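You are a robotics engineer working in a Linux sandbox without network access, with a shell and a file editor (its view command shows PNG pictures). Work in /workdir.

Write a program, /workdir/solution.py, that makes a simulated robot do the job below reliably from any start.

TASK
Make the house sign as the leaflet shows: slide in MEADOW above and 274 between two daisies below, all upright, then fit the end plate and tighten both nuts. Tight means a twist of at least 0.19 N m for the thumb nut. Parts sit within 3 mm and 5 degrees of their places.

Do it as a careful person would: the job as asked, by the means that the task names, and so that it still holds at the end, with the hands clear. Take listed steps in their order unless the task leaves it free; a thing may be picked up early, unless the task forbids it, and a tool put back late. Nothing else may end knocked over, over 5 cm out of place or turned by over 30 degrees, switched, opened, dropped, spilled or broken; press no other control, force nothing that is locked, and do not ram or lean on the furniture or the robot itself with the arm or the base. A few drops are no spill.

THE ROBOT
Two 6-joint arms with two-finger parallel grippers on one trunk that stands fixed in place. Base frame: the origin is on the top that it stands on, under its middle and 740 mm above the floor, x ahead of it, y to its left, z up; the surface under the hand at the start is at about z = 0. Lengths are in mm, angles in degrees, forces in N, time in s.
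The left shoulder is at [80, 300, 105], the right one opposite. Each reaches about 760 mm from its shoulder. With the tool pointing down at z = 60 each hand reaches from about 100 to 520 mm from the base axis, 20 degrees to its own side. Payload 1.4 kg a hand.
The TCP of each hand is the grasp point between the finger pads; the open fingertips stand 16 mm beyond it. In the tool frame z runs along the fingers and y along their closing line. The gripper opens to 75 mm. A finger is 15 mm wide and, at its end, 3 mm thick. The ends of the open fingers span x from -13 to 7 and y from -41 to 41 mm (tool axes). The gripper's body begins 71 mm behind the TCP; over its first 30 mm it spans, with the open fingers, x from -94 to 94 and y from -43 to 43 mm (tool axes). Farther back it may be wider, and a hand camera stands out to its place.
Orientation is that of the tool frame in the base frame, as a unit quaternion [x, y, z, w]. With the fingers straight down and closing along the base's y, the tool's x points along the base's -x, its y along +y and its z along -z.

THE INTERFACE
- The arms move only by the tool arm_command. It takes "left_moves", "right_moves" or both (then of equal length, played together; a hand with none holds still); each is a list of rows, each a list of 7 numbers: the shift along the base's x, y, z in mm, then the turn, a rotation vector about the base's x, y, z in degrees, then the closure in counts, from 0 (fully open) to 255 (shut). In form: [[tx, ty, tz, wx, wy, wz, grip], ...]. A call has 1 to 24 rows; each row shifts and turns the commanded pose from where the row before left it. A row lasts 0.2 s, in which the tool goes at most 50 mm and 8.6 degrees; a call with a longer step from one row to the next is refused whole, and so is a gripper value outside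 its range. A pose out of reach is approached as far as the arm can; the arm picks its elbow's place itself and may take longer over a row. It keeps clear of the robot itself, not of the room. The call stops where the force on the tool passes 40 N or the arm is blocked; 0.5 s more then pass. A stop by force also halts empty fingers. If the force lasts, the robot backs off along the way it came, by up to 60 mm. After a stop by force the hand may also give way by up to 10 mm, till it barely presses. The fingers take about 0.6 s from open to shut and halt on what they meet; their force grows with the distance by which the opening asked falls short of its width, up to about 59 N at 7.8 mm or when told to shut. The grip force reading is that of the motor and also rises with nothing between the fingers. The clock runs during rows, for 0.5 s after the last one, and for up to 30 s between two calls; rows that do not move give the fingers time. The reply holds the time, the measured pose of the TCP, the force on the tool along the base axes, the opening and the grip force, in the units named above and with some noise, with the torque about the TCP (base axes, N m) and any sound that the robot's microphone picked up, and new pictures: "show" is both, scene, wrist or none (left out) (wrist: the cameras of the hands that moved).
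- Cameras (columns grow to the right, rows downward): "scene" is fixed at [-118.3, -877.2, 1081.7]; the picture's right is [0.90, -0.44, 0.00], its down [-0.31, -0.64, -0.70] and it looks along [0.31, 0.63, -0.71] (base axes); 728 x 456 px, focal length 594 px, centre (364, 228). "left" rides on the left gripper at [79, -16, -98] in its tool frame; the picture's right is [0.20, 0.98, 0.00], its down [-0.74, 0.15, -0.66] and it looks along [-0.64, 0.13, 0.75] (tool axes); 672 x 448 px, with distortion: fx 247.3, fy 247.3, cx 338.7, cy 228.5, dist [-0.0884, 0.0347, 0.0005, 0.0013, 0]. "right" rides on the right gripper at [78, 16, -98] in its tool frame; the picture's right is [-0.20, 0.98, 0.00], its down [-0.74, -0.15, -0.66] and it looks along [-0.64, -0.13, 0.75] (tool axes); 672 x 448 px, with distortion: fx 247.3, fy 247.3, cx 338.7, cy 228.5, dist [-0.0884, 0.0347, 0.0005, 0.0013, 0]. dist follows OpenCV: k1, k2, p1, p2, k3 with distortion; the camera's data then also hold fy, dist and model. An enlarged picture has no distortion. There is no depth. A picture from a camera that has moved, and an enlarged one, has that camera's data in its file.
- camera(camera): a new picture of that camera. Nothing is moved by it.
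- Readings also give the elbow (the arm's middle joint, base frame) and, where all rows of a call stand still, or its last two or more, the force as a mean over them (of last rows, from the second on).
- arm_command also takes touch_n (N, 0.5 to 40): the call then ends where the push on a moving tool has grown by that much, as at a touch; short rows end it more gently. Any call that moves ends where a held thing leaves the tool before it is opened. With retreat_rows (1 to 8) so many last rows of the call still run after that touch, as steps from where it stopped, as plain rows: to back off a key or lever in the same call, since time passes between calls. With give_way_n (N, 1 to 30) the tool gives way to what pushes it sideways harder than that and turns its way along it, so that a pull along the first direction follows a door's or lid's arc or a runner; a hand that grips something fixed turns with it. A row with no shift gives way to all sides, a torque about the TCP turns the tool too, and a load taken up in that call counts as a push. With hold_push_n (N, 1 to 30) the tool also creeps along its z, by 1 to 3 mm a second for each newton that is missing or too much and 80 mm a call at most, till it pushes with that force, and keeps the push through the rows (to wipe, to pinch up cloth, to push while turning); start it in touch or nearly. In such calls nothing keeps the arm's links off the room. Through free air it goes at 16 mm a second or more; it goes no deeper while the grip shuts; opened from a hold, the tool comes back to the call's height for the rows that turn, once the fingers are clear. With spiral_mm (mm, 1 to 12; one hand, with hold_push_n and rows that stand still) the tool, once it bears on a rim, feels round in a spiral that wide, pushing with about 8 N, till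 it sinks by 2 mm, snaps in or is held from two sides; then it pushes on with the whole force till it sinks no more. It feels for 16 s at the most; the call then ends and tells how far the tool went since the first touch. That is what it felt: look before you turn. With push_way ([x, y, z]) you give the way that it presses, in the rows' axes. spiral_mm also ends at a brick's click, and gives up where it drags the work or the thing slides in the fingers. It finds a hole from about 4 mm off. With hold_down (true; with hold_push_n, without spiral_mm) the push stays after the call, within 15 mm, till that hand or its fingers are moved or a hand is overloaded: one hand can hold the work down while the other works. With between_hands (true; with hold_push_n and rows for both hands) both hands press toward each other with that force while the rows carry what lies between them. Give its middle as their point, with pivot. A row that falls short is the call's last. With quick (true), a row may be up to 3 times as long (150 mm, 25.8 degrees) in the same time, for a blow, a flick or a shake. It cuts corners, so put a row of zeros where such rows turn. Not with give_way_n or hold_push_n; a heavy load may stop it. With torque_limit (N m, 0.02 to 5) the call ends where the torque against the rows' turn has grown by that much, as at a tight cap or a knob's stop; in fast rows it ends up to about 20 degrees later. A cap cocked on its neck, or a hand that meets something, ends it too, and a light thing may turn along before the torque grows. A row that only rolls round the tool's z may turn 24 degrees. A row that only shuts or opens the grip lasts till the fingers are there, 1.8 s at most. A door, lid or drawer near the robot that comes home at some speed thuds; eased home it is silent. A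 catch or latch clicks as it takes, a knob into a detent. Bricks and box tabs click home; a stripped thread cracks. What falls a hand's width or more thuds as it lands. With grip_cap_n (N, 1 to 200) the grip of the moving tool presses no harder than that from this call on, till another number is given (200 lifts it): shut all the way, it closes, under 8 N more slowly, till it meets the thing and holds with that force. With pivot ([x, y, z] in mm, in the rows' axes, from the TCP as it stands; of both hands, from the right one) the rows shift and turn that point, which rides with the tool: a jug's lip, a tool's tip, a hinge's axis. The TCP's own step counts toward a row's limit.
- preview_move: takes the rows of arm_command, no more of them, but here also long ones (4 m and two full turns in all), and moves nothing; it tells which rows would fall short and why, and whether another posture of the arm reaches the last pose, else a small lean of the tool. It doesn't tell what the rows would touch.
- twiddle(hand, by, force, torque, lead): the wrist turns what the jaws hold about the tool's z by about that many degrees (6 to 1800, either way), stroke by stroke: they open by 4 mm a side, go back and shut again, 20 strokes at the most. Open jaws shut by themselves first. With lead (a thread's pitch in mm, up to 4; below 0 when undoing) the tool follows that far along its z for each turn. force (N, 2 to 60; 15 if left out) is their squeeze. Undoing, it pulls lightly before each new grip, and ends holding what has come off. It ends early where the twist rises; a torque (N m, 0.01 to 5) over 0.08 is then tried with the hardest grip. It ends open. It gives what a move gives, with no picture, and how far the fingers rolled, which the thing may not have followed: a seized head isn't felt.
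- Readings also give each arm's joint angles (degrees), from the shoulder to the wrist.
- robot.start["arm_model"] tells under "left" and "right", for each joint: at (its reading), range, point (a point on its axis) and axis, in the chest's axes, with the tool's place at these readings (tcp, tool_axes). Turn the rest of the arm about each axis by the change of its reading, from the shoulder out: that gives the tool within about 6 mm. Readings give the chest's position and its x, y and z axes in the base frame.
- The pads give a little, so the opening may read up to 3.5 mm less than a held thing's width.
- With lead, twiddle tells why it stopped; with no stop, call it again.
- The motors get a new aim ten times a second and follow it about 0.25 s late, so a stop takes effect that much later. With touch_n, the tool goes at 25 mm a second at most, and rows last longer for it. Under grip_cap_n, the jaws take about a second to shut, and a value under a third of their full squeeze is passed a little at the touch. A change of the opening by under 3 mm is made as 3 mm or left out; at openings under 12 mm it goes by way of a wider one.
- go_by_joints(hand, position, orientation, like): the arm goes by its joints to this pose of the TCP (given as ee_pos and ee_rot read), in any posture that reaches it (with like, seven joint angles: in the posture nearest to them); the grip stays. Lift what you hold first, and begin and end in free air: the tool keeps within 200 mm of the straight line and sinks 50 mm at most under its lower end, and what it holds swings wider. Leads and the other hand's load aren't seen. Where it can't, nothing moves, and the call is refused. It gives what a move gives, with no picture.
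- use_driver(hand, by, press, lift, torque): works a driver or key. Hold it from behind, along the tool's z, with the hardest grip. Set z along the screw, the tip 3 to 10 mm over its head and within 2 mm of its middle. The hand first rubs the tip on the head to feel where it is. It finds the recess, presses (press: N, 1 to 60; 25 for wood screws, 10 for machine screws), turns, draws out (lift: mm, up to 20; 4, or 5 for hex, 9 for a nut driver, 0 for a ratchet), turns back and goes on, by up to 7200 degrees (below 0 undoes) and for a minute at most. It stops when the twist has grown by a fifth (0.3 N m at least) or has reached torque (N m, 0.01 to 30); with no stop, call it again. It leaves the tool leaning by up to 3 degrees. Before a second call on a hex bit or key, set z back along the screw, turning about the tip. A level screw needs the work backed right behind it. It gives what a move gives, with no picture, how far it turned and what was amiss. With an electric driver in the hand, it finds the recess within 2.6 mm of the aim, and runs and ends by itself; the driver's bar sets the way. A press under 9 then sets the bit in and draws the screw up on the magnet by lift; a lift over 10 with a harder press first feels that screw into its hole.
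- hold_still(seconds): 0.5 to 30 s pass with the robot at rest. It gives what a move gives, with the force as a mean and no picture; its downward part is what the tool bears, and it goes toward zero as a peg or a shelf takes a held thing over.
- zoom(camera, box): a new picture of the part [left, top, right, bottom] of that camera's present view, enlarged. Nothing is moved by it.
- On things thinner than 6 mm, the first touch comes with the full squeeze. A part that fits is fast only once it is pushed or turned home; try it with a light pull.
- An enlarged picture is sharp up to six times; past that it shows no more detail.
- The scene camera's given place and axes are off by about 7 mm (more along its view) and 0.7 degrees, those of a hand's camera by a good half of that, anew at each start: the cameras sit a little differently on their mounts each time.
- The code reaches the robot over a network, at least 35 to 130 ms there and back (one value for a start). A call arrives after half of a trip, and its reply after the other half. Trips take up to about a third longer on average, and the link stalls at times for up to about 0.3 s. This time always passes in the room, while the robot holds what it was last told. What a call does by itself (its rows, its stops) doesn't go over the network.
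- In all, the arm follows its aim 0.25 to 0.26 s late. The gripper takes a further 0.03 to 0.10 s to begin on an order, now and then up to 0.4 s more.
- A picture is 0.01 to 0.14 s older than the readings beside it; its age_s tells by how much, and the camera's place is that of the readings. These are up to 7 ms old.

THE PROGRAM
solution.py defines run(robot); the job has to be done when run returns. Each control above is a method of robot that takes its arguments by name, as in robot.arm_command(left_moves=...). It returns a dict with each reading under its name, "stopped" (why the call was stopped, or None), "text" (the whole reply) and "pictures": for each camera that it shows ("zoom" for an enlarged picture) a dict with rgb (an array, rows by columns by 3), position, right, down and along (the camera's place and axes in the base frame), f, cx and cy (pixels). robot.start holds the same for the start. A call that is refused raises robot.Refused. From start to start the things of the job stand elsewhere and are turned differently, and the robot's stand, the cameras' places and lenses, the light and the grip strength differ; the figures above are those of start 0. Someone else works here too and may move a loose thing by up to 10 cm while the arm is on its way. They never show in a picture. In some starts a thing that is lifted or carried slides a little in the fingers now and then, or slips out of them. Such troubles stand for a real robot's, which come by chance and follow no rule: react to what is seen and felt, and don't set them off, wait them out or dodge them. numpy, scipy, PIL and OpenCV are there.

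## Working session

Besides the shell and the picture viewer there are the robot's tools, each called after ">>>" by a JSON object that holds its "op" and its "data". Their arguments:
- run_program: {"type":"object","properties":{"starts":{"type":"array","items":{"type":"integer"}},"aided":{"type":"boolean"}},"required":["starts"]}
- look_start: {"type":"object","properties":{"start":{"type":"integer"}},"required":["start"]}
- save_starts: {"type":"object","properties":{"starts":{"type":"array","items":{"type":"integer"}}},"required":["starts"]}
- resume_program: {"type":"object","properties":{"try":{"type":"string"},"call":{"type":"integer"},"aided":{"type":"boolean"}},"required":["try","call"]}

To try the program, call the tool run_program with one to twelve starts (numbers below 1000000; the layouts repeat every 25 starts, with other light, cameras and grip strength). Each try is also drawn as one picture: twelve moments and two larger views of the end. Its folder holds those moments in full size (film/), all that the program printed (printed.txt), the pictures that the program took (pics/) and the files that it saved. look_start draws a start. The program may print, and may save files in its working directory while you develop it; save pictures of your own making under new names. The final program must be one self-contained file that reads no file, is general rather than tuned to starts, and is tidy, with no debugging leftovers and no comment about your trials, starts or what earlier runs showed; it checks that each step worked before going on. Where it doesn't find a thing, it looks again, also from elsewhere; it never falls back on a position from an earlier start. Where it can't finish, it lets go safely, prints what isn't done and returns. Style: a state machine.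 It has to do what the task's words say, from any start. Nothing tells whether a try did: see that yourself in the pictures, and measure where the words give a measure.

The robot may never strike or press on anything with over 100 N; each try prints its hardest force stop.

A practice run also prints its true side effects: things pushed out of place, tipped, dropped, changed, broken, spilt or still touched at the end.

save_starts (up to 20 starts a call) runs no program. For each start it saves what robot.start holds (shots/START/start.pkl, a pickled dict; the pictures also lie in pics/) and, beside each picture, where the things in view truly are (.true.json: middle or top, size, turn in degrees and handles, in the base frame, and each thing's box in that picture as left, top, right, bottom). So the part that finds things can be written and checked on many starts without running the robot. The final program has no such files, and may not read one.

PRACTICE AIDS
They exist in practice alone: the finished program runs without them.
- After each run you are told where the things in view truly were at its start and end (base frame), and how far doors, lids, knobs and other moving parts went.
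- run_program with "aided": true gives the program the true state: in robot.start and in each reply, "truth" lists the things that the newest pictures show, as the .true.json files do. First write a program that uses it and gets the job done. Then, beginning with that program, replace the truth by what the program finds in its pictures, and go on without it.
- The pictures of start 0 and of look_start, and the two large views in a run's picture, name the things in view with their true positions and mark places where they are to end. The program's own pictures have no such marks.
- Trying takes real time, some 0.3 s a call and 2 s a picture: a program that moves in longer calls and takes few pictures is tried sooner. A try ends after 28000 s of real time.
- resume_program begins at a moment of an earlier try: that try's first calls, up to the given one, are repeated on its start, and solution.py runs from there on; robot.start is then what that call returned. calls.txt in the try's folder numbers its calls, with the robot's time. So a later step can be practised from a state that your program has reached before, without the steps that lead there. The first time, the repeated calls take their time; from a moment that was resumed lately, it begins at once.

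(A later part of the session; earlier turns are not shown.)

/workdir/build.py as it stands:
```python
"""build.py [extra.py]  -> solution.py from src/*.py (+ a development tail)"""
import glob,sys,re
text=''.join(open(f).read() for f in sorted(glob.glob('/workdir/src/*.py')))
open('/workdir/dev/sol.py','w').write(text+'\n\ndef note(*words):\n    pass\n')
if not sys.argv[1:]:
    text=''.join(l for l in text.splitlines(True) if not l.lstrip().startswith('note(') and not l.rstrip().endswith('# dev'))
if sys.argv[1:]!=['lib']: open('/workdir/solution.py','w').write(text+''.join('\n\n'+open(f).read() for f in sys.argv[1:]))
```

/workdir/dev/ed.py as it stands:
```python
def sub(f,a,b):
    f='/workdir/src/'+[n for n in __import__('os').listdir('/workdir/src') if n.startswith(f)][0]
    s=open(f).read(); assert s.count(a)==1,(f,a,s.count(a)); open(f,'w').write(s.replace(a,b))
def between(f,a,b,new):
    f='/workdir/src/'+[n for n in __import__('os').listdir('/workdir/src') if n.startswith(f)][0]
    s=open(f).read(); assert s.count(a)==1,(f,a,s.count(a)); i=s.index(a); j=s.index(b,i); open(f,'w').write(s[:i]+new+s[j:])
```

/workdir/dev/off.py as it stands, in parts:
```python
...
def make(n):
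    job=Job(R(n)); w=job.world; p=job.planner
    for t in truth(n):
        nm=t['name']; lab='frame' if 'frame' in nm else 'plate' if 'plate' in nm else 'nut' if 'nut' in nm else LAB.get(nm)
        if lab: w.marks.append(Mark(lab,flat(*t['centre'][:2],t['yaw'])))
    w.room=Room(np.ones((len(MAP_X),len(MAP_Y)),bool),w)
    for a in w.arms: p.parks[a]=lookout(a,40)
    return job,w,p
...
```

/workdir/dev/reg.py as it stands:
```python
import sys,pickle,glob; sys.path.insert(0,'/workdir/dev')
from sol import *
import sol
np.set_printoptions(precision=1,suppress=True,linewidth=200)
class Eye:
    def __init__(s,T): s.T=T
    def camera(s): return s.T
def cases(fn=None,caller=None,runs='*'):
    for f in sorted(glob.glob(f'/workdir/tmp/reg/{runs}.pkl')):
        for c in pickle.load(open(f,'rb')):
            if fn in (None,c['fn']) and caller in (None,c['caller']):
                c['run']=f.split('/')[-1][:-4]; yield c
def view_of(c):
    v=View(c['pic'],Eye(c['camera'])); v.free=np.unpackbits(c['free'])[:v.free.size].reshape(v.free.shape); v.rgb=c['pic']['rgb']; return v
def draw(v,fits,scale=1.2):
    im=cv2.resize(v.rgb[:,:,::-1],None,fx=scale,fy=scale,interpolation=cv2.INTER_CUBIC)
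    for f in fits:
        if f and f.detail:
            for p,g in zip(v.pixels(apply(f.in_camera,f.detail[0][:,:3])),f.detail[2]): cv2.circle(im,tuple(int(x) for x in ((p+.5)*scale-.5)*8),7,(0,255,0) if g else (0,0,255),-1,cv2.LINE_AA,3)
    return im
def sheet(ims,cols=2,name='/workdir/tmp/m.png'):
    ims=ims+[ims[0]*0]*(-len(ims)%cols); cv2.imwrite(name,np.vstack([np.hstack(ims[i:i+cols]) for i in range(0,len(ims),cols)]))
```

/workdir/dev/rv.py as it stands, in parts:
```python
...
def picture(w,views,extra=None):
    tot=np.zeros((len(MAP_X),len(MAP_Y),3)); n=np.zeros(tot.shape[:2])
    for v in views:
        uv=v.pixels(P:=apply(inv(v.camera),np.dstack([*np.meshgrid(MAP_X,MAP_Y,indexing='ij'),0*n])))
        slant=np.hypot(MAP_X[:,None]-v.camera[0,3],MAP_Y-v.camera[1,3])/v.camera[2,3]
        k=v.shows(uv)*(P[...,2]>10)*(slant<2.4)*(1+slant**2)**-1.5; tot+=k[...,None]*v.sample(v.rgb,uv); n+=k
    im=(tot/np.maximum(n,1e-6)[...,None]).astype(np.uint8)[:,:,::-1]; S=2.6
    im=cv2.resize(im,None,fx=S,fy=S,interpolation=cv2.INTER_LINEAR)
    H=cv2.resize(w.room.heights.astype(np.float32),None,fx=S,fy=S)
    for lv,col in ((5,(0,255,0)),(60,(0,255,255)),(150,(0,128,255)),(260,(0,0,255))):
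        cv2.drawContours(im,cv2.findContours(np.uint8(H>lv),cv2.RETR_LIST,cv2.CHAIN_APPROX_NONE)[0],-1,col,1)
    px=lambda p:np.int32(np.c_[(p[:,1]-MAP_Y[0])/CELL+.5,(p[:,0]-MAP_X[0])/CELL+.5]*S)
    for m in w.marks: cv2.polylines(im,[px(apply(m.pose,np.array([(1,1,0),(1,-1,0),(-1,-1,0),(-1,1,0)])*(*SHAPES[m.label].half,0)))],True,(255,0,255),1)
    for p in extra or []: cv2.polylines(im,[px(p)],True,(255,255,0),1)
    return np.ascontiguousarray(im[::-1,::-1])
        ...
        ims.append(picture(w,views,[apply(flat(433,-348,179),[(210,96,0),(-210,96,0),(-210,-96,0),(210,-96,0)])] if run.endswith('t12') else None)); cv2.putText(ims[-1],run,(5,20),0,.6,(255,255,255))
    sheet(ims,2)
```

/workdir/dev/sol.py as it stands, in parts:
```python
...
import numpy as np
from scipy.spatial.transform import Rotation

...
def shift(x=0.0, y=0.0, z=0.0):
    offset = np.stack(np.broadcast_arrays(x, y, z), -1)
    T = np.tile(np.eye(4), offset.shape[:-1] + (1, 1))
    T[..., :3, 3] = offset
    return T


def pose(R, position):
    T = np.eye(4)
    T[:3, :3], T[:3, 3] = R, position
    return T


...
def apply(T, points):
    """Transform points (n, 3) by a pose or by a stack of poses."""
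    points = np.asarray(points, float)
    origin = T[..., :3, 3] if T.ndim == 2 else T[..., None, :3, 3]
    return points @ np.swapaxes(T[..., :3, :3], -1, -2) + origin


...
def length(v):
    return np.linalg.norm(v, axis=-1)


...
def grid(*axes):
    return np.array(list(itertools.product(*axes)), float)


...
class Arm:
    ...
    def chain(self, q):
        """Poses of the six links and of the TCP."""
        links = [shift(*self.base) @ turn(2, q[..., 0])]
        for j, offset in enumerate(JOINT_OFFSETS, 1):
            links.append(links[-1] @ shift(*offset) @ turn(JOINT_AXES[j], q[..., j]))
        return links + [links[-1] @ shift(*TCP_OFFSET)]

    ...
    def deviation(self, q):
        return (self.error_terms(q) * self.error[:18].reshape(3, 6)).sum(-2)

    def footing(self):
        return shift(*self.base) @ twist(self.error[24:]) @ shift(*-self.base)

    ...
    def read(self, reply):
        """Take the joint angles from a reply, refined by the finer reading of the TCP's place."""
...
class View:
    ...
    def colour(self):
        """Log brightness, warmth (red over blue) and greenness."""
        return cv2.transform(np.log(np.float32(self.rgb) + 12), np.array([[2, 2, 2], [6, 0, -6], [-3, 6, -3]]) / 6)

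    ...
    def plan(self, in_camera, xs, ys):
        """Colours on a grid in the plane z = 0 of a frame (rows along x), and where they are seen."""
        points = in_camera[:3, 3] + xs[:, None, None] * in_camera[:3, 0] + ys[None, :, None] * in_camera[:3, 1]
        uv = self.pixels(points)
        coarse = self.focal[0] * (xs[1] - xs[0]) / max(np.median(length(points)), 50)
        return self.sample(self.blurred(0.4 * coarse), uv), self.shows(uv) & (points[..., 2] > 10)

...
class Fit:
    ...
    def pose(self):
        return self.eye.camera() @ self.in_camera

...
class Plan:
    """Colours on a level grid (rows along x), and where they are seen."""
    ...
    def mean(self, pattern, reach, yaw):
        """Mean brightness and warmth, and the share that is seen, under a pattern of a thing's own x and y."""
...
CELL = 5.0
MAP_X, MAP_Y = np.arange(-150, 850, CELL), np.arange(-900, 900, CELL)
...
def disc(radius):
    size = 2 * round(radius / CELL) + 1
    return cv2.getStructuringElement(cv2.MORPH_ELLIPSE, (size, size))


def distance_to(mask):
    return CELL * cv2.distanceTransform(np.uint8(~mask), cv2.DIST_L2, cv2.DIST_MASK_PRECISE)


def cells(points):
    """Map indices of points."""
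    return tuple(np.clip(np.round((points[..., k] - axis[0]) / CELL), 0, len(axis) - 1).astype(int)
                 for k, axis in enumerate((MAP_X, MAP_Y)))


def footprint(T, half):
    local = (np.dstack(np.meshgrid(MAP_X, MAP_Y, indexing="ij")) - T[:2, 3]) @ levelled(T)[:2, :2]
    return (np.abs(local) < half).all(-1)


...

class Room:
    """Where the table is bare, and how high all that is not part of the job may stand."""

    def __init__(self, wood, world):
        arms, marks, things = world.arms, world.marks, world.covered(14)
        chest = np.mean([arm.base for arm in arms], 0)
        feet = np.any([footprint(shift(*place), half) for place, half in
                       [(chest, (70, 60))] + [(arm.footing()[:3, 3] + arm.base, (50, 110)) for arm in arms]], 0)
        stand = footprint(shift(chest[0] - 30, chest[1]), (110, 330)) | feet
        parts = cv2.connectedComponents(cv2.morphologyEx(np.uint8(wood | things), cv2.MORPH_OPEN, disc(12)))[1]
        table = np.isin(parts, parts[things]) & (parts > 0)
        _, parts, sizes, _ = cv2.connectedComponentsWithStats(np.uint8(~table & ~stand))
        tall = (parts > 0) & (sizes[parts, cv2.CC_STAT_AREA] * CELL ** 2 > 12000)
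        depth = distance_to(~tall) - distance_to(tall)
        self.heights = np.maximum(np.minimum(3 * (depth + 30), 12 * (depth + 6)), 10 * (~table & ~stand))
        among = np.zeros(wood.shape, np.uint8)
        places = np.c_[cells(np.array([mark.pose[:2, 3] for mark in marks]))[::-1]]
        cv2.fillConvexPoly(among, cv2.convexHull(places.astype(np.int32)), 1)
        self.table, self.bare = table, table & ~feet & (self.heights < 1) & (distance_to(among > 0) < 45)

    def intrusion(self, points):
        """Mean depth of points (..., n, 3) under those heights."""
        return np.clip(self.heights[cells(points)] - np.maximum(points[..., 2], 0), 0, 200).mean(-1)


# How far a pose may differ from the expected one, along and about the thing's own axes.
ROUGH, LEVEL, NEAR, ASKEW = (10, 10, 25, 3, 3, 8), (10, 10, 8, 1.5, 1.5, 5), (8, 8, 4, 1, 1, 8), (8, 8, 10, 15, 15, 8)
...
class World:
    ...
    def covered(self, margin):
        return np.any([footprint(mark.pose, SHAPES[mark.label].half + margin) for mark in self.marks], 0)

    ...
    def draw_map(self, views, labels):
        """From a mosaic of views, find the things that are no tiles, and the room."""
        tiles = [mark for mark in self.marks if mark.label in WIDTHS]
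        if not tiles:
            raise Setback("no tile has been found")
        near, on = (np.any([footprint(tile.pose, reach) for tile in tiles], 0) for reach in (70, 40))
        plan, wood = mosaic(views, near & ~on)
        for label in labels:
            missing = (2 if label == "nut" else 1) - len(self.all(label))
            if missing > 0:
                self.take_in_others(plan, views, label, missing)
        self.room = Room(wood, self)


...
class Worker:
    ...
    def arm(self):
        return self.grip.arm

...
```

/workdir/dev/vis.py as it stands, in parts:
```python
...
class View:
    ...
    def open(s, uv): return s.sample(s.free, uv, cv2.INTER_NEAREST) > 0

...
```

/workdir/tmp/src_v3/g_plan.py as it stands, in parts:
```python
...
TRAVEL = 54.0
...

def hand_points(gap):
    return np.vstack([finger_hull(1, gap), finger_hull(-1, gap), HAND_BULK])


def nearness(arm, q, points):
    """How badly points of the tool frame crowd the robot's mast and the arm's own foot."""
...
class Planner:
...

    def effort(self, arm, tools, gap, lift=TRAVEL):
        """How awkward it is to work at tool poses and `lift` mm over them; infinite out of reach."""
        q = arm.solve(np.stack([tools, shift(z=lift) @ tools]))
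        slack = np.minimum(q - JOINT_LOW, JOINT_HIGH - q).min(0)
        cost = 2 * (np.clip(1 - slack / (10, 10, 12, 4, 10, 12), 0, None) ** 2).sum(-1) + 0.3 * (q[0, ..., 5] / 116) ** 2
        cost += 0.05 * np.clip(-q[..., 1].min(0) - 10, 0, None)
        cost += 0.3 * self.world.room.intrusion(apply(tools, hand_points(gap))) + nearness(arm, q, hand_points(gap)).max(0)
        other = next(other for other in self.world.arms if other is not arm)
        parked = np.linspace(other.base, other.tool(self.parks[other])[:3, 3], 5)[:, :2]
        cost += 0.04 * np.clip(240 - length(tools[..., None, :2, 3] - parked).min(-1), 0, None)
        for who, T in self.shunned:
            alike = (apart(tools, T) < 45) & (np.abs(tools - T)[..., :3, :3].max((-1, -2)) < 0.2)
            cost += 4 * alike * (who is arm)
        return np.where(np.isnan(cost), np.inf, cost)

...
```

>>> {"op": "run_program", "data": {"starts": [101,103,104,106,107,108]}}

```text
start 101: the program ran to its end; ended at 123 s after 70 calls; force stops 0; side effects: none; picture: runs/026_start101/film.png
truly, at the start (base frame, mm): slate sign frame middle [285.0, 283.0, 19.0], turned -88.0 degrees; letter m tile middle [242.0, -103.0, 4.0], turned 83.0 degrees; letter e tile middle [156.0, 544.0, 4.0], turned 36.0 degrees; letter a tile middle [431.0, 530.0, 4.0], turned 101.0 degrees; letter d tile middle [363.0, 3.0, 4.0], turned -175.0 degrees; letter o tile middle [73.0, 641.0, 4.0], turned 49.0 degrees; letter w tile middle [134.0, 228.0, 4.0], turned 17.0 degrees; daisy tile middle [518.0, 566.0, 4.0], turned 26.0 degrees; number two tile middle [249.0, 45.0, 4.0], turned -59.0 degrees; number seven tile middle [328.0, 551.0, 4.0], turned 10.0 degrees; number four tile middle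 [40.0, 131.0, 4.0], turned 0.0 degrees; daisy tile middle [405.0, -126.0, 4.0], turned -5.0 degrees; end plate middle [430.0, 292.0, 10.0], turned -180.0 degrees; thumb nut middle [329.0, 489.0, 7.0], turned -76.0 degrees; thumb nut middle [451.0, 157.0, 7.0], turned -124.0 degrees; cloud picture tile middle [412.0, -267.0, 5.0], turned -177.0 degrees
truly, at the end (base frame, mm): slate sign frame middle [285.0, 283.0, 19.0], turned -88.0 degrees; letter m tile middle [242.0, -103.0, 4.0], turned 83.0 degrees; letter e tile middle [156.0, 544.0, 4.0], turned 36.0 degrees; letter a tile middle [431.0, 530.0, 4.0], turned 101.0 degrees; letter d tile middle [363.0, 3.0, 4.0], turned -175.0 degrees; letter o tile middle [73.0, 641.0, 4.0], turned 49.0 degrees; letter w tile middle [134.0, 228.0, 4.0], turned 17.0 degrees; daisy tile middle [518.0, 566.0, 4.0], turned 26.0 degrees; number two tile middle [249.0, 45.0, 4.0], turned -59.0 degrees; number seven tile middle [328.0, 551.0, 4.0], turned 10.0 degrees; number four tile middle [40.0, 131.0, 4.0], turned 0.0 degrees; daisy tile middle [405.0, -126.0, 4.0], turned -5.0 degrees; end plate middle [430.0, 292.0, 10.0], turned -180.0 degrees; thumb nut middle [329.0, 489.0, 7.0], turned -76.0 degrees; thumb nut middle [451.0, 157.0, 7.0], turned -124.0 degrees; pennant picture tile middle [224.0, -455.0, 5.0], turned -94.0 degrees

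start 103: the program ran to its end; ended at 122 s after 70 calls; force stops 0; side effects: none; picture: runs/026_start103/film.png
truly, at the start (base frame, mm): slate sign frame middle [332.0, 151.0, 19.0], turned 86.0 degrees; letter m tile middle [97.0, 41.0, 4.0], turned -150.0 degrees; letter e tile middle [396.0, 458.0, 4.0], turned -18.0 degrees; letter a tile middle [494.0, 379.0, 4.0], turned -94.0 degrees; letter d tile middle [471.0, -13.0, 4.0], turned -131.0 degrees; letter o tile middle [96.0, 514.0, 4.0], turned -57.0 degrees; letter w tile middle [183.0, -121.0, 4.0], turned -6.0 degrees; daisy tile middle [486.0, 509.0, 4.0], turned 49.0 degrees; number two tile middle [381.0, -231.0, 4.0], turned -172.0 degrees; number seven tile middle [208.0, 435.0, 4.0], turned 47.0 degrees; number four tile middle [568.0, -60.0, 4.0], turned -175.0 degrees; daisy tile middle [453.0, -130.0, 4.0], turned -132.0 degrees; end plate middle [492.0, 207.0, 10.0], turned -1.0 degrees; thumb nut middle [467.0, 314.0, 7.0], turned -88.0 degrees; thumb nut middle [517.0, 61.0, 7.0], turned -92.0 degrees; sun picture tile middle [368.0, -367.0, 5.0], turned 2.0 degrees
truly, at the end (base frame, mm): slate sign frame middle [332.0, 151.0, 19.0], turned 86.0 degrees; letter m tile middle [97.0, 41.0, 4.0], turned -150.0 degrees; letter e tile middle [396.0, 458.0, 4.0], turned -18.0 degrees; letter d tile middle [471.0, -13.0, 4.0], turned -131.0 degrees; letter o tile middle [96.0, 514.0, 4.0], turned -57.0 degrees; letter w tile middle [183.0, -121.0, 4.0], turned -6.0 degrees; daisy tile middle [486.0, 509.0, 4.0], turned 49.0 degrees; number two tile middle [381.0, -231.0, 4.0], turned -172.0 degrees; number seven tile middle [208.0, 435.0, 4.0], turned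 47.0 degrees; number four tile middle [568.0, -60.0, 4.0], turned -175.0 degrees; daisy tile middle [453.0, -130.0, 4.0], turned -132.0 degrees; end plate middle [492.0, 207.0, 10.0], turned -1.0 degrees; thumb nut middle [467.0, 314.0, 7.0], turned -88.0 degrees; thumb nut middle [517.0, 61.0, 7.0], turned -92.0 degrees; pennant picture tile middle [274.0, -555.0, 5.0], turned -94.0 degrees; goldfish picture tile middle [274.0, -461.0, 5.0], turned 177.0 degrees

start 104: the program ran to its end; ended at 125 s after 70 calls; force stops 0; side effects: none; picture: runs/026_start104/film.png
truly, at the start (base frame, mm): slate sign frame middle [254.0, 320.0, 19.0], turned -109.0 degrees; letter m tile middle [468.0, 90.0, 4.0], turned -159.0 degrees; letter e tile middle [133.0, 567.0, 4.0], turned 162.0 degrees; letter a tile middle [436.0, 707.0, 4.0], turned 75.0 degrees; letter d tile middle [496.0, 13.0, 4.0], turned -100.0 degrees; letter o tile middle [211.0, 596.0, 4.0], turned -30.0 degrees; letter w tile middle [287.0, 59.0, 4.0], turned 43.0 degrees; daisy tile middle [549.0, 674.0, 4.0], turned 78.0 degrees; number two tile middle [370.0, -15.0, 4.0], turned 151.0 degrees; number seven tile middle [457.0, 599.0, 4.0], turned 97.0 degrees; number four tile middle [177.0, 59.0, 4.0], turned -115.0 degrees; daisy tile middle [522.0, -87.0, 4.0], turned -134.0 degrees; end plate middle [470.0, 293.0, 10.0], turned -13.0 degrees; thumb nut middle [445.0, 480.0, 7.0], turned 46.0 degrees; thumb nut middle [494.0, 158.0, 7.0], turned 158.0 degrees; sun picture tile middle [368.0, -267.0, 5.0], turned 2.0 degrees
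truly, at the end (base frame, mm): slate sign frame middle [254.0, 320.0, 19.0], turned -109.0 degrees; letter m tile middle [468.0, 90.0, 4.0], turned -159.0 degrees; letter e tile middle [133.0, 567.0, 4.0], turned 162.0 degrees; letter a tile middle [436.0, 707.0, 4.0], turned 75.0 degrees; letter d tile middle [496.0, 13.0, 4.0], turned -100.0 degrees; letter o tile middle [211.0, 596.0, 4.0], turned -30.0 degrees; letter w tile middle [287.0, 59.0, 4.0], turned 43.0 degrees; daisy tile middle [549.0, 674.0, 4.0], turned 78.0 degrees; number two tile middle [370.0, -15.0, 4.0], turned 151.0 degrees; number seven tile middle [457.0, 599.0, 4.0], turned 97.0 degrees; number four tile middle [177.0, 59.0, 4.0], turned -115.0 degrees; daisy tile middle [522.0, -87.0, 4.0], turned -134.0 degrees; end plate middle [470.0, 293.0, 10.0], turned -13.0 degrees; thumb nut middle [445.0, 480.0, 7.0], turned 46.0 degrees; thumb nut middle [494.0, 158.0, 7.0], turned 158.0 degrees; pennant picture tile middle [274.0, -455.0, 5.0], turned -94.0 degrees

start 106: the program ran to its end; ended at 105 s after 63 calls; force stops 0; side effects: none; picture: runs/026_start106/film.png
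truly, at the start (base frame, mm): slate sign frame middle [232.0, 33.0, 19.0], turned -176.0 degrees; letter m tile middle [323.0, -414.0, 4.0], turned 32.0 degrees; letter e tile middle [183.0, 177.0, 4.0], turned -40.0 degrees; letter a tile middle [540.0, 369.0, 4.0], turned -80.0 degrees; letter d tile middle [477.0, -420.0, 4.0], turned -33.0 degrees; letter o tile middle [215.0, 280.0, 4.0], turned -126.0 degrees; letter w tile middle [154.0, -138.0, 4.0], turned -86.0 degrees; daisy tile middle [540.0, 286.0, 4.0], turned 126.0 degrees; number two tile middle [354.0, -157.0, 4.0], turned -91.0 degrees; number seven tile middle [434.0, 251.0, 4.0], turned 65.0 degrees; number four tile middle [450.0, -225.0, 4.0], turned -47.0 degrees; daisy tile middle [277.0, -237.0, 4.0], turned 69.0 degrees; end plate middle [460.0, -1.0, 10.0], turned -13.0 degrees; thumb nut middle [440.0, 145.0, 7.0], turned -57.0 degrees; thumb nut middle [457.0, -131.0, 7.0], turned 150.0 degrees; number five tile middle [369.0, 330.0, 4.0], turned -94.0 degrees
truly, at the end (base frame, mm): slate sign frame middle [232.0, 33.0, 19.0], turned -176.0 degrees; letter m tile middle [323.0, -414.0, 4.0], turned 32.0 degrees; letter e tile middle [183.0, 177.0, 4.0], turned -40.0 degrees; letter a tile middle [540.0, 369.0, 4.0], turned -80.0 degrees; letter d tile middle [477.0, -420.0, 4.0], turned -33.0 degrees; letter o tile middle [215.0, 280.0, 4.0], turned -126.0 degrees; letter w tile middle [154.0, -138.0, 4.0], turned -86.0 degrees; daisy tile middle [540.0, 286.0, 4.0], turned 126.0 degrees; number two tile middle [354.0, -157.0, 4.0], turned -91.0 degrees; number seven tile middle [434.0, 251.0, 4.0], turned 65.0 degrees; number four tile middle [450.0, -225.0, 4.0], turned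 -47.0 degrees; daisy tile middle [277.0, -237.0, 4.0], turned 69.0 degrees; end plate middle [460.0, -1.0, 10.0], turned -13.0 degrees; thumb nut middle [440.0, 145.0, 7.0], turned -57.0 degrees; thumb nut middle [457.0, -131.0, 7.0], turned 150.0 degrees; sail picture tile middle [274.0, -567.0, 5.0], turned -85.0 degrees

start 107: the program ran to its end; ended at 100 s after 63 calls; force stops 0; side effects: none; picture: runs/026_start107/film.png
truly, at the start (base frame, mm): slate sign frame middle [241.0, 78.0, 19.0], turned 158.0 degrees; letter m tile middle [322.0, -251.0, 4.0], turned 99.0 degrees; letter e tile middle [182.0, 312.0, 4.0], turned 68.0 degrees; letter a tile middle [441.0, 405.0, 4.0], turned 79.0 degrees; letter o tile middle [591.0, 316.0, 4.0], turned -18.0 degrees; letter w tile middle [325.0, -412.0, 4.0], turned -4.0 degrees; daisy tile middle [400.0, 261.0, 4.0], turned 8.0 degrees; number two tile middle [346.0, -161.0, 4.0], turned -159.0 degrees; number seven tile middle [487.0, 205.0, 4.0], turned -75.0 degrees; number four tile middle [616.0, -259.0, 4.0], turned 44.0 degrees; daisy tile middle [440.0, -302.0, 4.0], turned -63.0 degrees; end plate middle [471.0, -8.0, 10.0], turned -5.0 degrees; thumb nut middle [472.0, 109.0, 7.0], turned -36.0 degrees; thumb nut middle [472.0, -173.0, 7.0], turned -116.0 degrees; number five tile middle [369.0, 330.0, 4.0], turned -94.0 degrees; sun picture tile middle [368.0, -567.0, 5.0], turned 2.0 degrees
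truly, at the end (base frame, mm): slate sign frame middle [241.0, 78.0, 19.0], turned 158.0 degrees; letter m tile middle [322.0, -251.0, 4.0], turned 99.0 degrees; letter e tile middle [182.0, 312.0, 4.0], turned 68.0 degrees; letter a tile middle [441.0, 405.0, 4.0], turned 79.0 degrees; letter d tile middle [253.0, -158.0, 4.0], turned -119.0 degrees; letter o tile middle [591.0, 316.0, 4.0], turned -18.0 degrees; letter w tile middle [325.0, -412.0, 4.0], turned -4.0 degrees; daisy tile middle [400.0, 261.0, 4.0], turned 8.0 degrees; number two tile middle [346.0, -161.0, 4.0], turned -159.0 degrees; number seven tile middle [487.0, 205.0, 4.0], turned -75.0 degrees; number four tile middle [616.0, -259.0, 4.0], turned 44.0 degrees; daisy tile middle [440.0, -302.0, 4.0], turned -63.0 degrees; end plate middle [471.0, -8.0, 10.0], turned -5.0 degrees; thumb nut middle [472.0, 109.0, 7.0], turned -36.0 degrees; thumb nut middle [472.0, -173.0, 7.0], turned -116.0 degrees; sail picture tile middle [274.0, -567.0, 5.0], turned -85.0 degrees

start 108: the program ran to its end; ended at 118 s after 71 calls; force stops 0; side effects: none; picture: runs/026_start108/film.png
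truly, at the start (base frame, mm): slate sign frame middle [324.0, 210.0, 19.0], turned -90.0 degrees; letter m tile middle [237.0, -81.0, 4.0], turned -130.0 degrees; letter e tile middle [227.0, 562.0, 4.0], turned 173.0 degrees; letter a tile middle [463.0, 511.0, 4.0], turned 26.0 degrees; letter d tile middle [327.0, -224.0, 4.0], turned 107.0 degrees; letter o tile middle [177.0, 263.0, 4.0], turned -23.0 degrees; letter w tile middle [382.0, -83.0, 4.0], turned -107.0 degrees; daisy tile middle [214.0, 472.0, 4.0], turned 31.0 degrees; number two tile middle [329.0, -4.0, 4.0], turned 85.0 degrees; number seven tile middle [308.0, 613.0, 4.0], turned 17.0 degrees; number four tile middle [453.0, -158.0, 4.0], turned -79.0 degrees; daisy tile middle [195.0, 177.0, 4.0], turned -180.0 degrees; end plate middle [493.0, 206.0, 10.0], turned -172.0 degrees; thumb nut middle [444.0, 381.0, 7.0], turned -122.0 degrees; thumb nut middle [438.0, 67.0, 7.0], turned -99.0 degrees; sun picture tile middle [368.0, -367.0, 5.0], turned 2.0 degrees
truly, at the end (base frame, mm): slate sign frame middle [324.0, 210.0, 19.0], turned -90.0 degrees; letter m tile middle [237.0, -81.0, 4.0], turned -130.0 degrees; letter e tile middle [227.0, 562.0, 4.0], turned 173.0 degrees; letter a tile middle [463.0, 511.0, 4.0], turned 26.0 degrees; letter d tile middle [327.0, -224.0, 4.0], turned 107.0 degrees; letter o tile middle [177.0, 263.0, 4.0], turned -23.0 degrees; letter w tile middle [382.0, -83.0, 4.0], turned -107.0 degrees; daisy tile middle [214.0, 472.0, 4.0], turned 31.0 degrees; number two tile middle [329.0, -4.0, 4.0], turned 85.0 degrees; number seven tile middle [308.0, 613.0, 4.0], turned 17.0 degrees; number four tile middle [453.0, -158.0, 4.0], turned -79.0 degrees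; daisy tile middle [195.0, 177.0, 4.0], turned -180.0 degrees; end plate middle [493.0, 206.0, 10.0], turned -172.0 degrees; thumb nut middle [444.0, 381.0, 7.0], turned -122.0 degrees; thumb nut middle [438.0, 67.0, 7.0], turned -99.0 degrees; pennant picture tile middle [274.0, -555.0, 5.0], turned -94.0 degrees
```

```bash
cd /workdir; grep -h -E "^(marks|rss|-- )" runs/026_*/log.txt | cut -c1-170; cd dev; python rv.py 026_start101 026_start103 026_start104 026_start106 026_start107 026_start108
```

```text
-- survey M #0 0s
marks frame:17 M:5 2:6 E:2 7:6 daisy:7 A:6 5:3 W:5 O:4 D:6 4:4 daisy:4 plate:14 nut:12 nut:12 [50.0, -50.0]
rss 351
-- survey M #0 0s
marks frame:16 E:5 5:4 2:7 7:3 W:5 daisy:4 M:2 D:5 daisy:4 A:4 4:2 O:2 plate:13 nut:14 nut:5 [50.0, -50.0]
rss 554
-- survey M #0 0s
marks 4:8 O:3 E:4 W:7 M:5 7:4 D:5 2:7 5:4 daisy:3 daisy:2 A:2 frame:23 plate:20 nut:11 nut:9 [50.0, -50.0]
rss 424
-- survey M #0 0s
marks frame:21 2:6 5:3 M:3 W:6 7:6 E:4 daisy:4 4:6 O:5 D:4 daisy:5 A:4 plate:12 nut:14 nut:10 [30.0, -50.0]
rss 347
-- survey M #0 0s
marks M:5 D:4 2:6 W:4 5:3 daisy:5 daisy:7 A:3 7:7 E:4 4:2 O:1 frame:16 plate:10 nut:10 nut:10 [30.0, -50.0]
rss 442
-- survey M #0 0s
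marks frame:19 E:4 M:7 D:5 W:7 7:5 daisy:3 5:7 daisy:6 4:6 2:5 A:5 O:5 plate:14 nut:14 [50.0, -50.0]
rss 676
```

View /workdir/tmp/m.png

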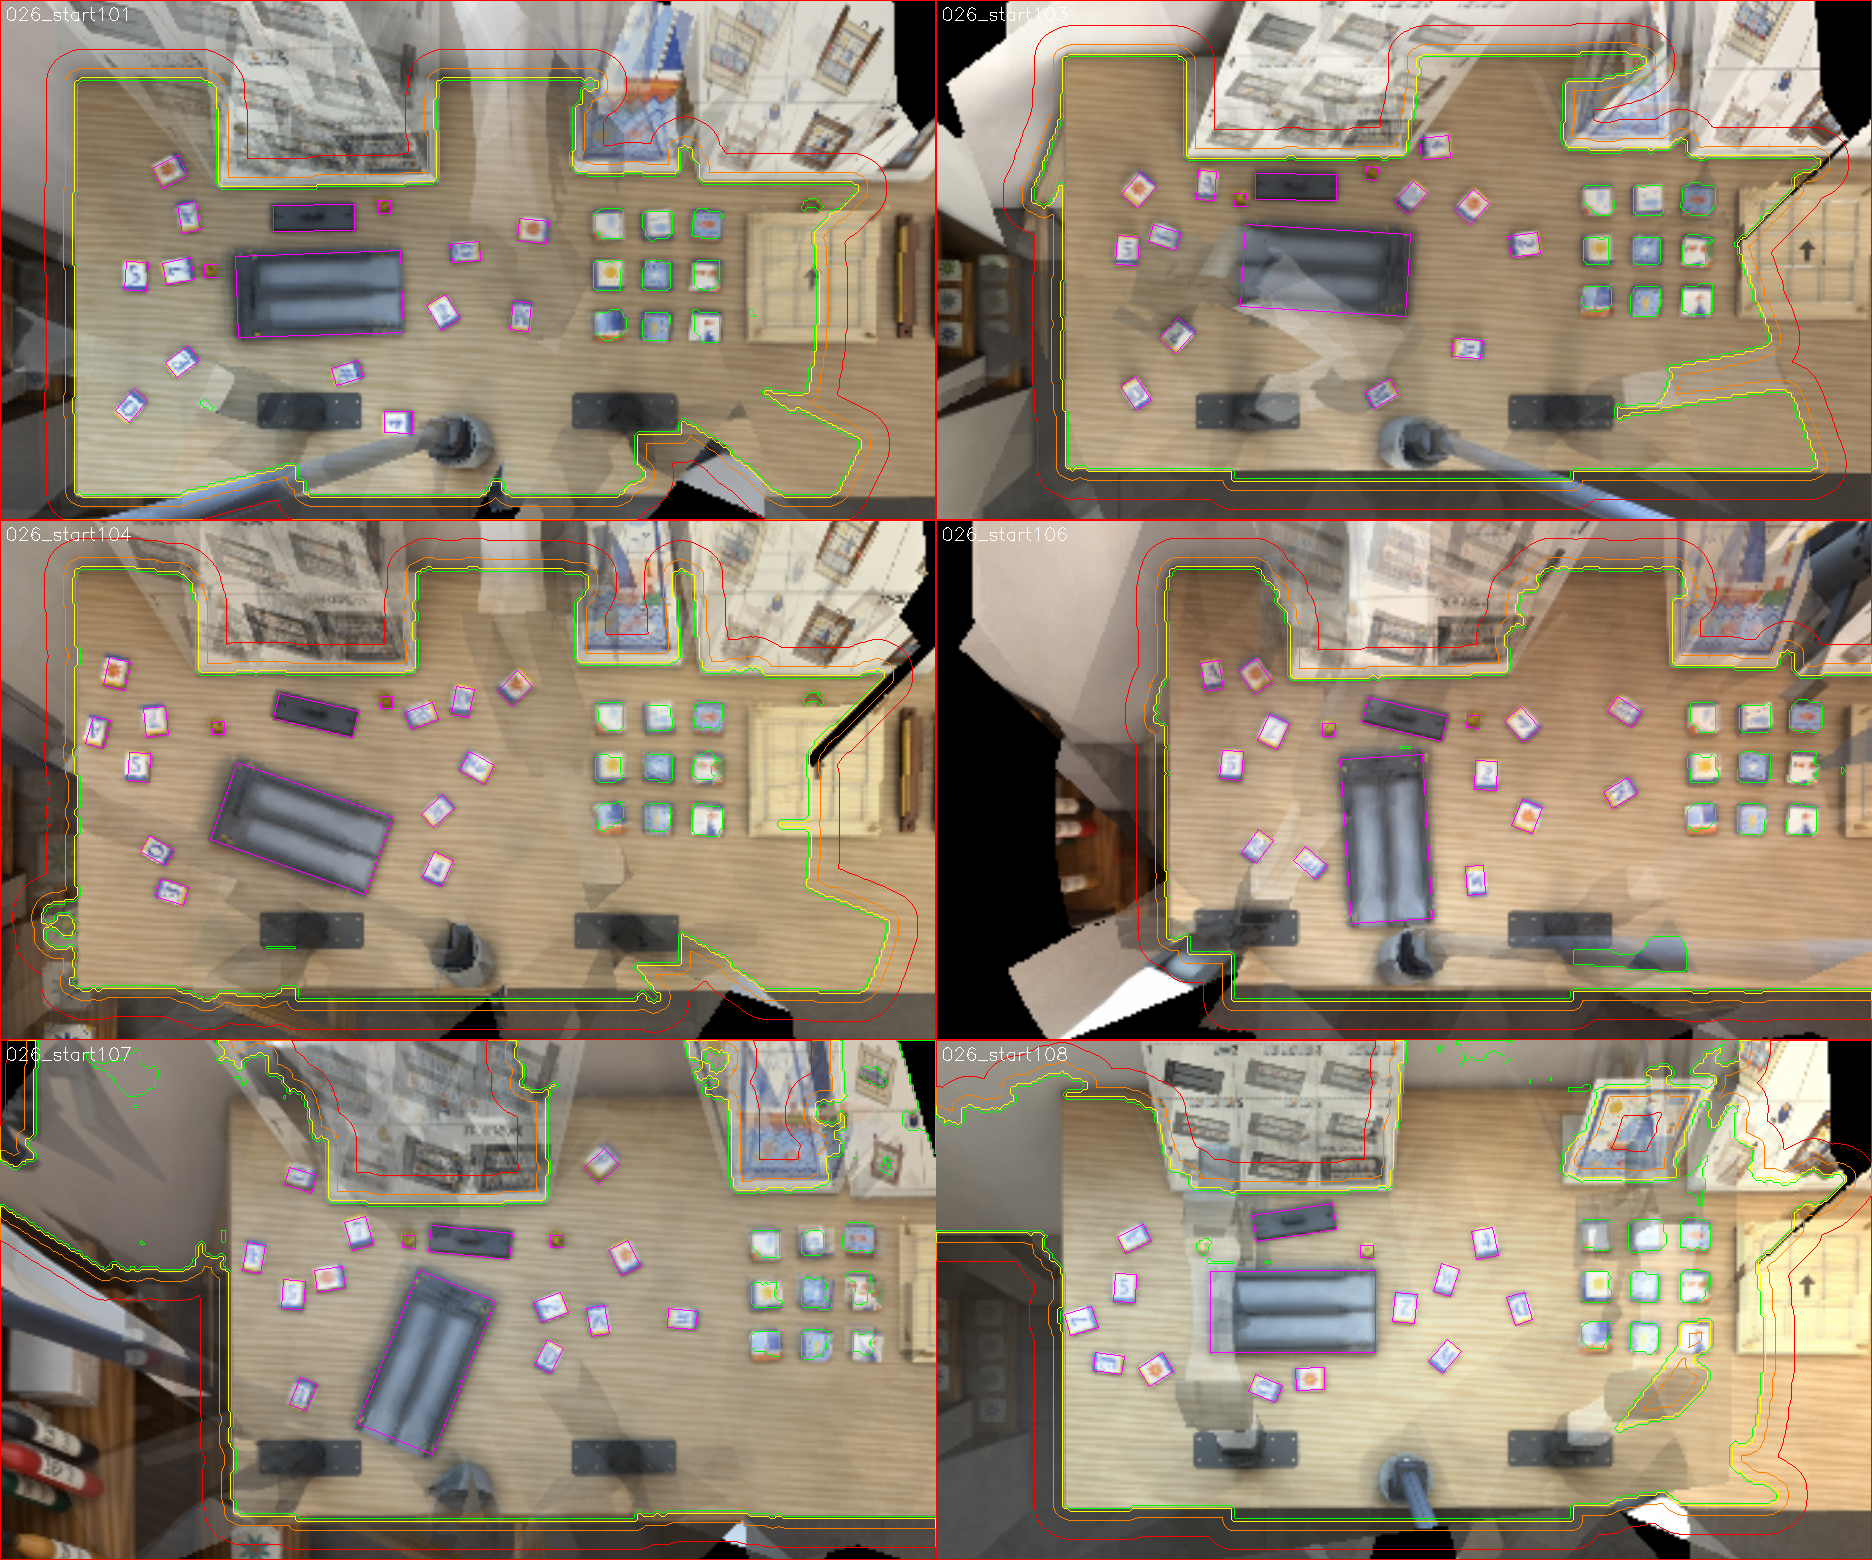

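```bash
cd /workdir/dev && python - <<'E'
from ed import *
between('f','class Room:','# How far a pose may differ','''def morph(mask, operation, radius):
    return cv2.morphologyEx(np.uint8(mask), operation, disc(radius)) > 0


class Room:
    """Where the table is bare, and how high all that is not part of the job may stand.

    `heights` rise wherever no table is seen; `boards` holds the light things that lean away from the parts."""

    def __init__(self, plan, wood, world):
        arms, marks, things = world.arms, world.marks, world.covered(14)
        chest = np.mean([arm.base for arm in arms], 0)
        feet = np.any([footprint(shift(*place), half) for place, half in
                       [(chest, (70, 60))] + [(arm.footing()[:3, 3] + arm.base, (50, 110)) for arm in arms]], 0)
        stand = footprint(shift(chest[0] - 30, chest[1]), (110, 330)) | feet
        parts = cv2.connectedComponents(np.uint8(morph(wood | things, cv2.MORPH_OPEN, 12)))[1]
        table = np.isin(parts, parts[things]) & (parts > 0)
        _, parts, sizes, _ = cv2.connectedComponentsWithStats(np.uint8(~table & ~stand))
        tall = (parts > 0) & (sizes[parts, cv2.CC_STAT_AREA] * CELL ** 2 > 12000)
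        tall = morph(tall, cv2.MORPH_CLOSE, 30) & ~things & ~stand
        depth = distance_to(~tall) - distance_to(tall)
        self.heights = np.maximum(np.minimum(3 * (depth + 30), 12 * (depth + 6)), 10 * (~table & ~stand))
        among = np.zeros(wood.shape, np.uint8)
        places = np.c_[cells(np.array([mark.pose[:2, 3] for mark in marks]))[::-1]]
        cv2.fillConvexPoly(among, cv2.convexHull(places.astype(np.int32)), 1)
        self.table, self.afar = table, distance_to(among > 0)
        self.bare = table & ~feet & (self.heights < 1) & (self.afar < 45)
        light = plan.seen & (cv2.GaussianBlur(plan.colour[..., 0], (0, 0), 3) > -0.45)
        self.boards = self.slopes(morph(tall & light, cv2.MORPH_OPEN, 30))

    def slopes(self, mask):
        """Heights that rise over a mask, away from its edge that is nearest to the parts."""
        weights = np.exp(-self.afar / 40)
        away = np.array([(slope * weights).sum() for slope in np.gradient(np.float32(mask))]) + 1e-9
        behind, heights = mask, 15.0 * mask
        for step in np.arange(1, 30)[:, None] * away / length(away):
            behind = behind & ndimage.shift(mask, step, order=0, mode="nearest")
            heights += 2.1 * CELL * behind
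        return cv2.dilate(heights, disc(10))

    def intrusion(self, points):
        """Mean depth of points (..., n, 3) under the heights."""
        return np.clip(self.heights[cells(points)] - np.maximum(points[..., 2], 0), 0, 200).mean(-1)

    def collision(self, points):
        """Greatest depth of points (..., n, 3) in the boards."""
        return np.maximum(self.boards[cells(points)] - np.maximum(points[..., 2], 0), 0).max(-1)


''')
sub('f','self.room = Room(wood, self)','self.room = Room(plan, wood, self)')
sub('a','from scipy.spatial','from scipy import ndimage\nfrom scipy.spatial')
s=open('rv.py').read()
s=s.replace("H=cv2.resize(w.room.heights.astype","H=cv2.resize(w.room.boards.astype")
open('rv.py','w').write(s)
s=open('off.py').read()
s=s.replace("Room(np.ones(","Room(Plan(np.zeros((len(MAP_X),len(MAP_Y),3),np.float32),np.ones((len(MAP_X),len(MAP_Y)),bool),MAP_X,MAP_Y),np.ones(")
open('off.py','w').write(s)
E
cd ..; python build.py lib; cd dev; sed -i 's/S=2.6/S=1.75/; s/sheet(ims,2)/sheet(ims,3)/' rv.py; python rv.py $(ls ../tmp/room | sed 's/.pkl//')
```

```text
(no output)
```

View /workdir/tmp/m.png

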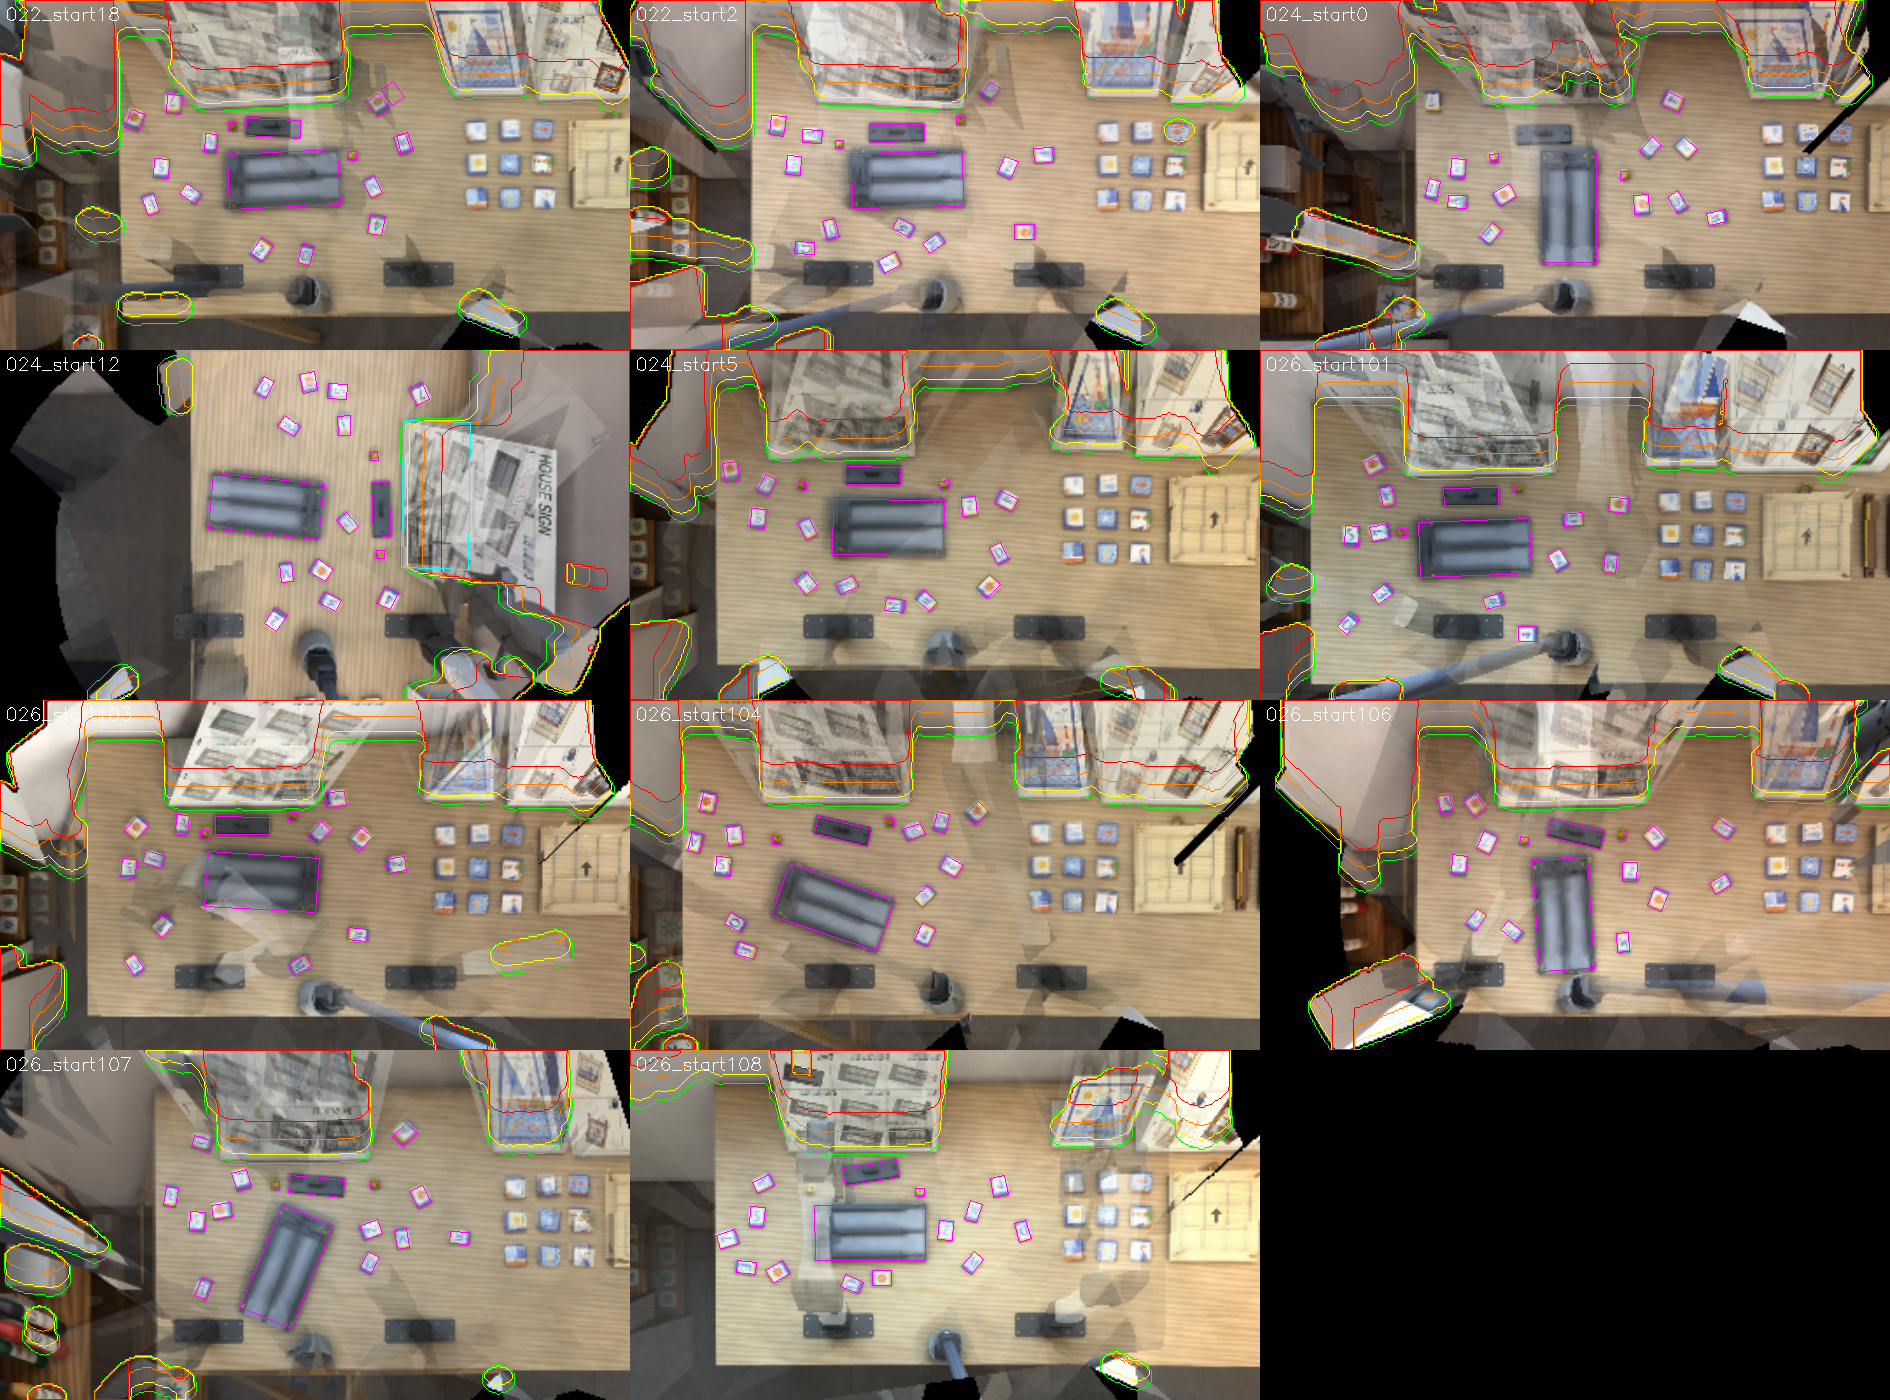

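```bash
cd /workdir/dev && python - <<'E'
from ed import *
sub('f','''        _, parts, sizes, _ = cv2.connectedComponentsWithStats(np.uint8(~table & ~stand))
        tall = (parts > 0) & (sizes[parts, cv2.CC_STAT_AREA] * CELL ** 2 > 12000)
        tall = morph(tall, cv2.MORPH_CLOSE, 30) & ~things & ~stand
''','''        tall = morph(larger(~table & ~stand, 12000), cv2.MORPH_CLOSE, 30) & ~things & ~stand
''')
sub('f','''self.slopes(morph(tall & light, cv2.MORPH_OPEN, 30))''','''self.slopes(tall & morph(larger(morph(tall & light, cv2.MORPH_OPEN, 30), 30000), cv2.MORPH_CLOSE, 80))''')
sub('f','''class Room:''','''def larger(mask, area):
    """The connected parts of a mask that cover more than an area."""
    _, parts, sizes, _ = cv2.connectedComponentsWithStats(np.uint8(mask))
    return mask & (sizes[parts, cv2.CC_STAT_AREA] * CELL ** 2 > area)


class Room:''')
sub('g','''

def hand_points(gap):''','''
LINK_BULK = {2: grid((-28,), (-33, 33), (100, 170, 245)), 3: grid((-36, 36), (-36, 36), (0, 74))}


def hand_points(gap):''')
sub('g','''    def effort(self, arm, tools, gap, lift=TRAVEL):''','''    def hazard(self, arm, q, points):
        """How badly the arm, with points of its tool frame, crowds the robot itself and the room."""
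        room, cost = self.world.room, nearness(arm, q, points)
        if room:
            links = [arm.footing() @ link for link in arm.chain(q + arm.deviation(q))]
            hand, limbs = apply(links[-1], points), [apply(links[k], bulk) for k, bulk in LINK_BULK.items()]
            cost += 0.3 * room.intrusion(hand) + (room.collision(np.concatenate([hand, *limbs], -2)) / 18) ** 2
        return cost

    def effort(self, arm, tools, gap, lift=TRAVEL):''')
sub('g','''        cost += 0.3 * self.world.room.intrusion(apply(tools, hand_points(gap))) + nearness(arm, q, hand_points(gap)).max(0)
''','''        reached = np.isfinite(cost)
        cost[reached] += self.hazard(arm, q[:, reached], hand_points(gap)).max(0)
''')
E
grep -n "def effort" -A18 ../src/g_plan.py
```

```text
104:    def effort(self, arm, tools, gap, lift=TRAVEL):
105-        """How awkward it is to work at tool poses and `lift` mm over them; infinite out of reach."""
106-        q = arm.solve(np.stack([tools, shift(z=lift) @ tools]))
107-        slack = np.minimum(q - JOINT_LOW, JOINT_HIGH - q).min(0)
108-        cost = 2 * (np.clip(1 - slack / (10, 10, 12, 4, 10, 12), 0, None) ** 2).sum(-1) + 0.3 * (q[0, ..., 5] / 116) ** 2
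109-        cost += 0.05 * np.clip(-q[..., 1].min(0) - 10, 0, None)
110-        reached = np.isfinite(cost)
111-        cost[reached] += self.hazard(arm, q[:, reached], hand_points(gap)).max(0)
112-        other = next(other for other in self.world.arms if other is not arm)
113-        parked = np.linspace(other.base, other.tool(self.parks[other])[:3, 3], 5)[:, :2]
114-        cost += 0.04 * np.clip(240 - length(tools[..., None, :2, 3] - parked).min(-1), 0, None)
115-        for who, T in self.shunned:
116-            alike = (apart(tools, T) < 45) & (np.abs(tools - T)[..., :3, :3].max((-1, -2)) < 0.2)
117-            cost += 4 * alike * (who is arm)
118-        return np.where(np.isnan(cost), np.inf, cost)
119-
120-    def crowding(self, tool, gap, mark):
121-        """How deep the hand would reach into the other things, with a margin."""
122-        points, depth = apply(tool, hand_points(gap)), 0
```

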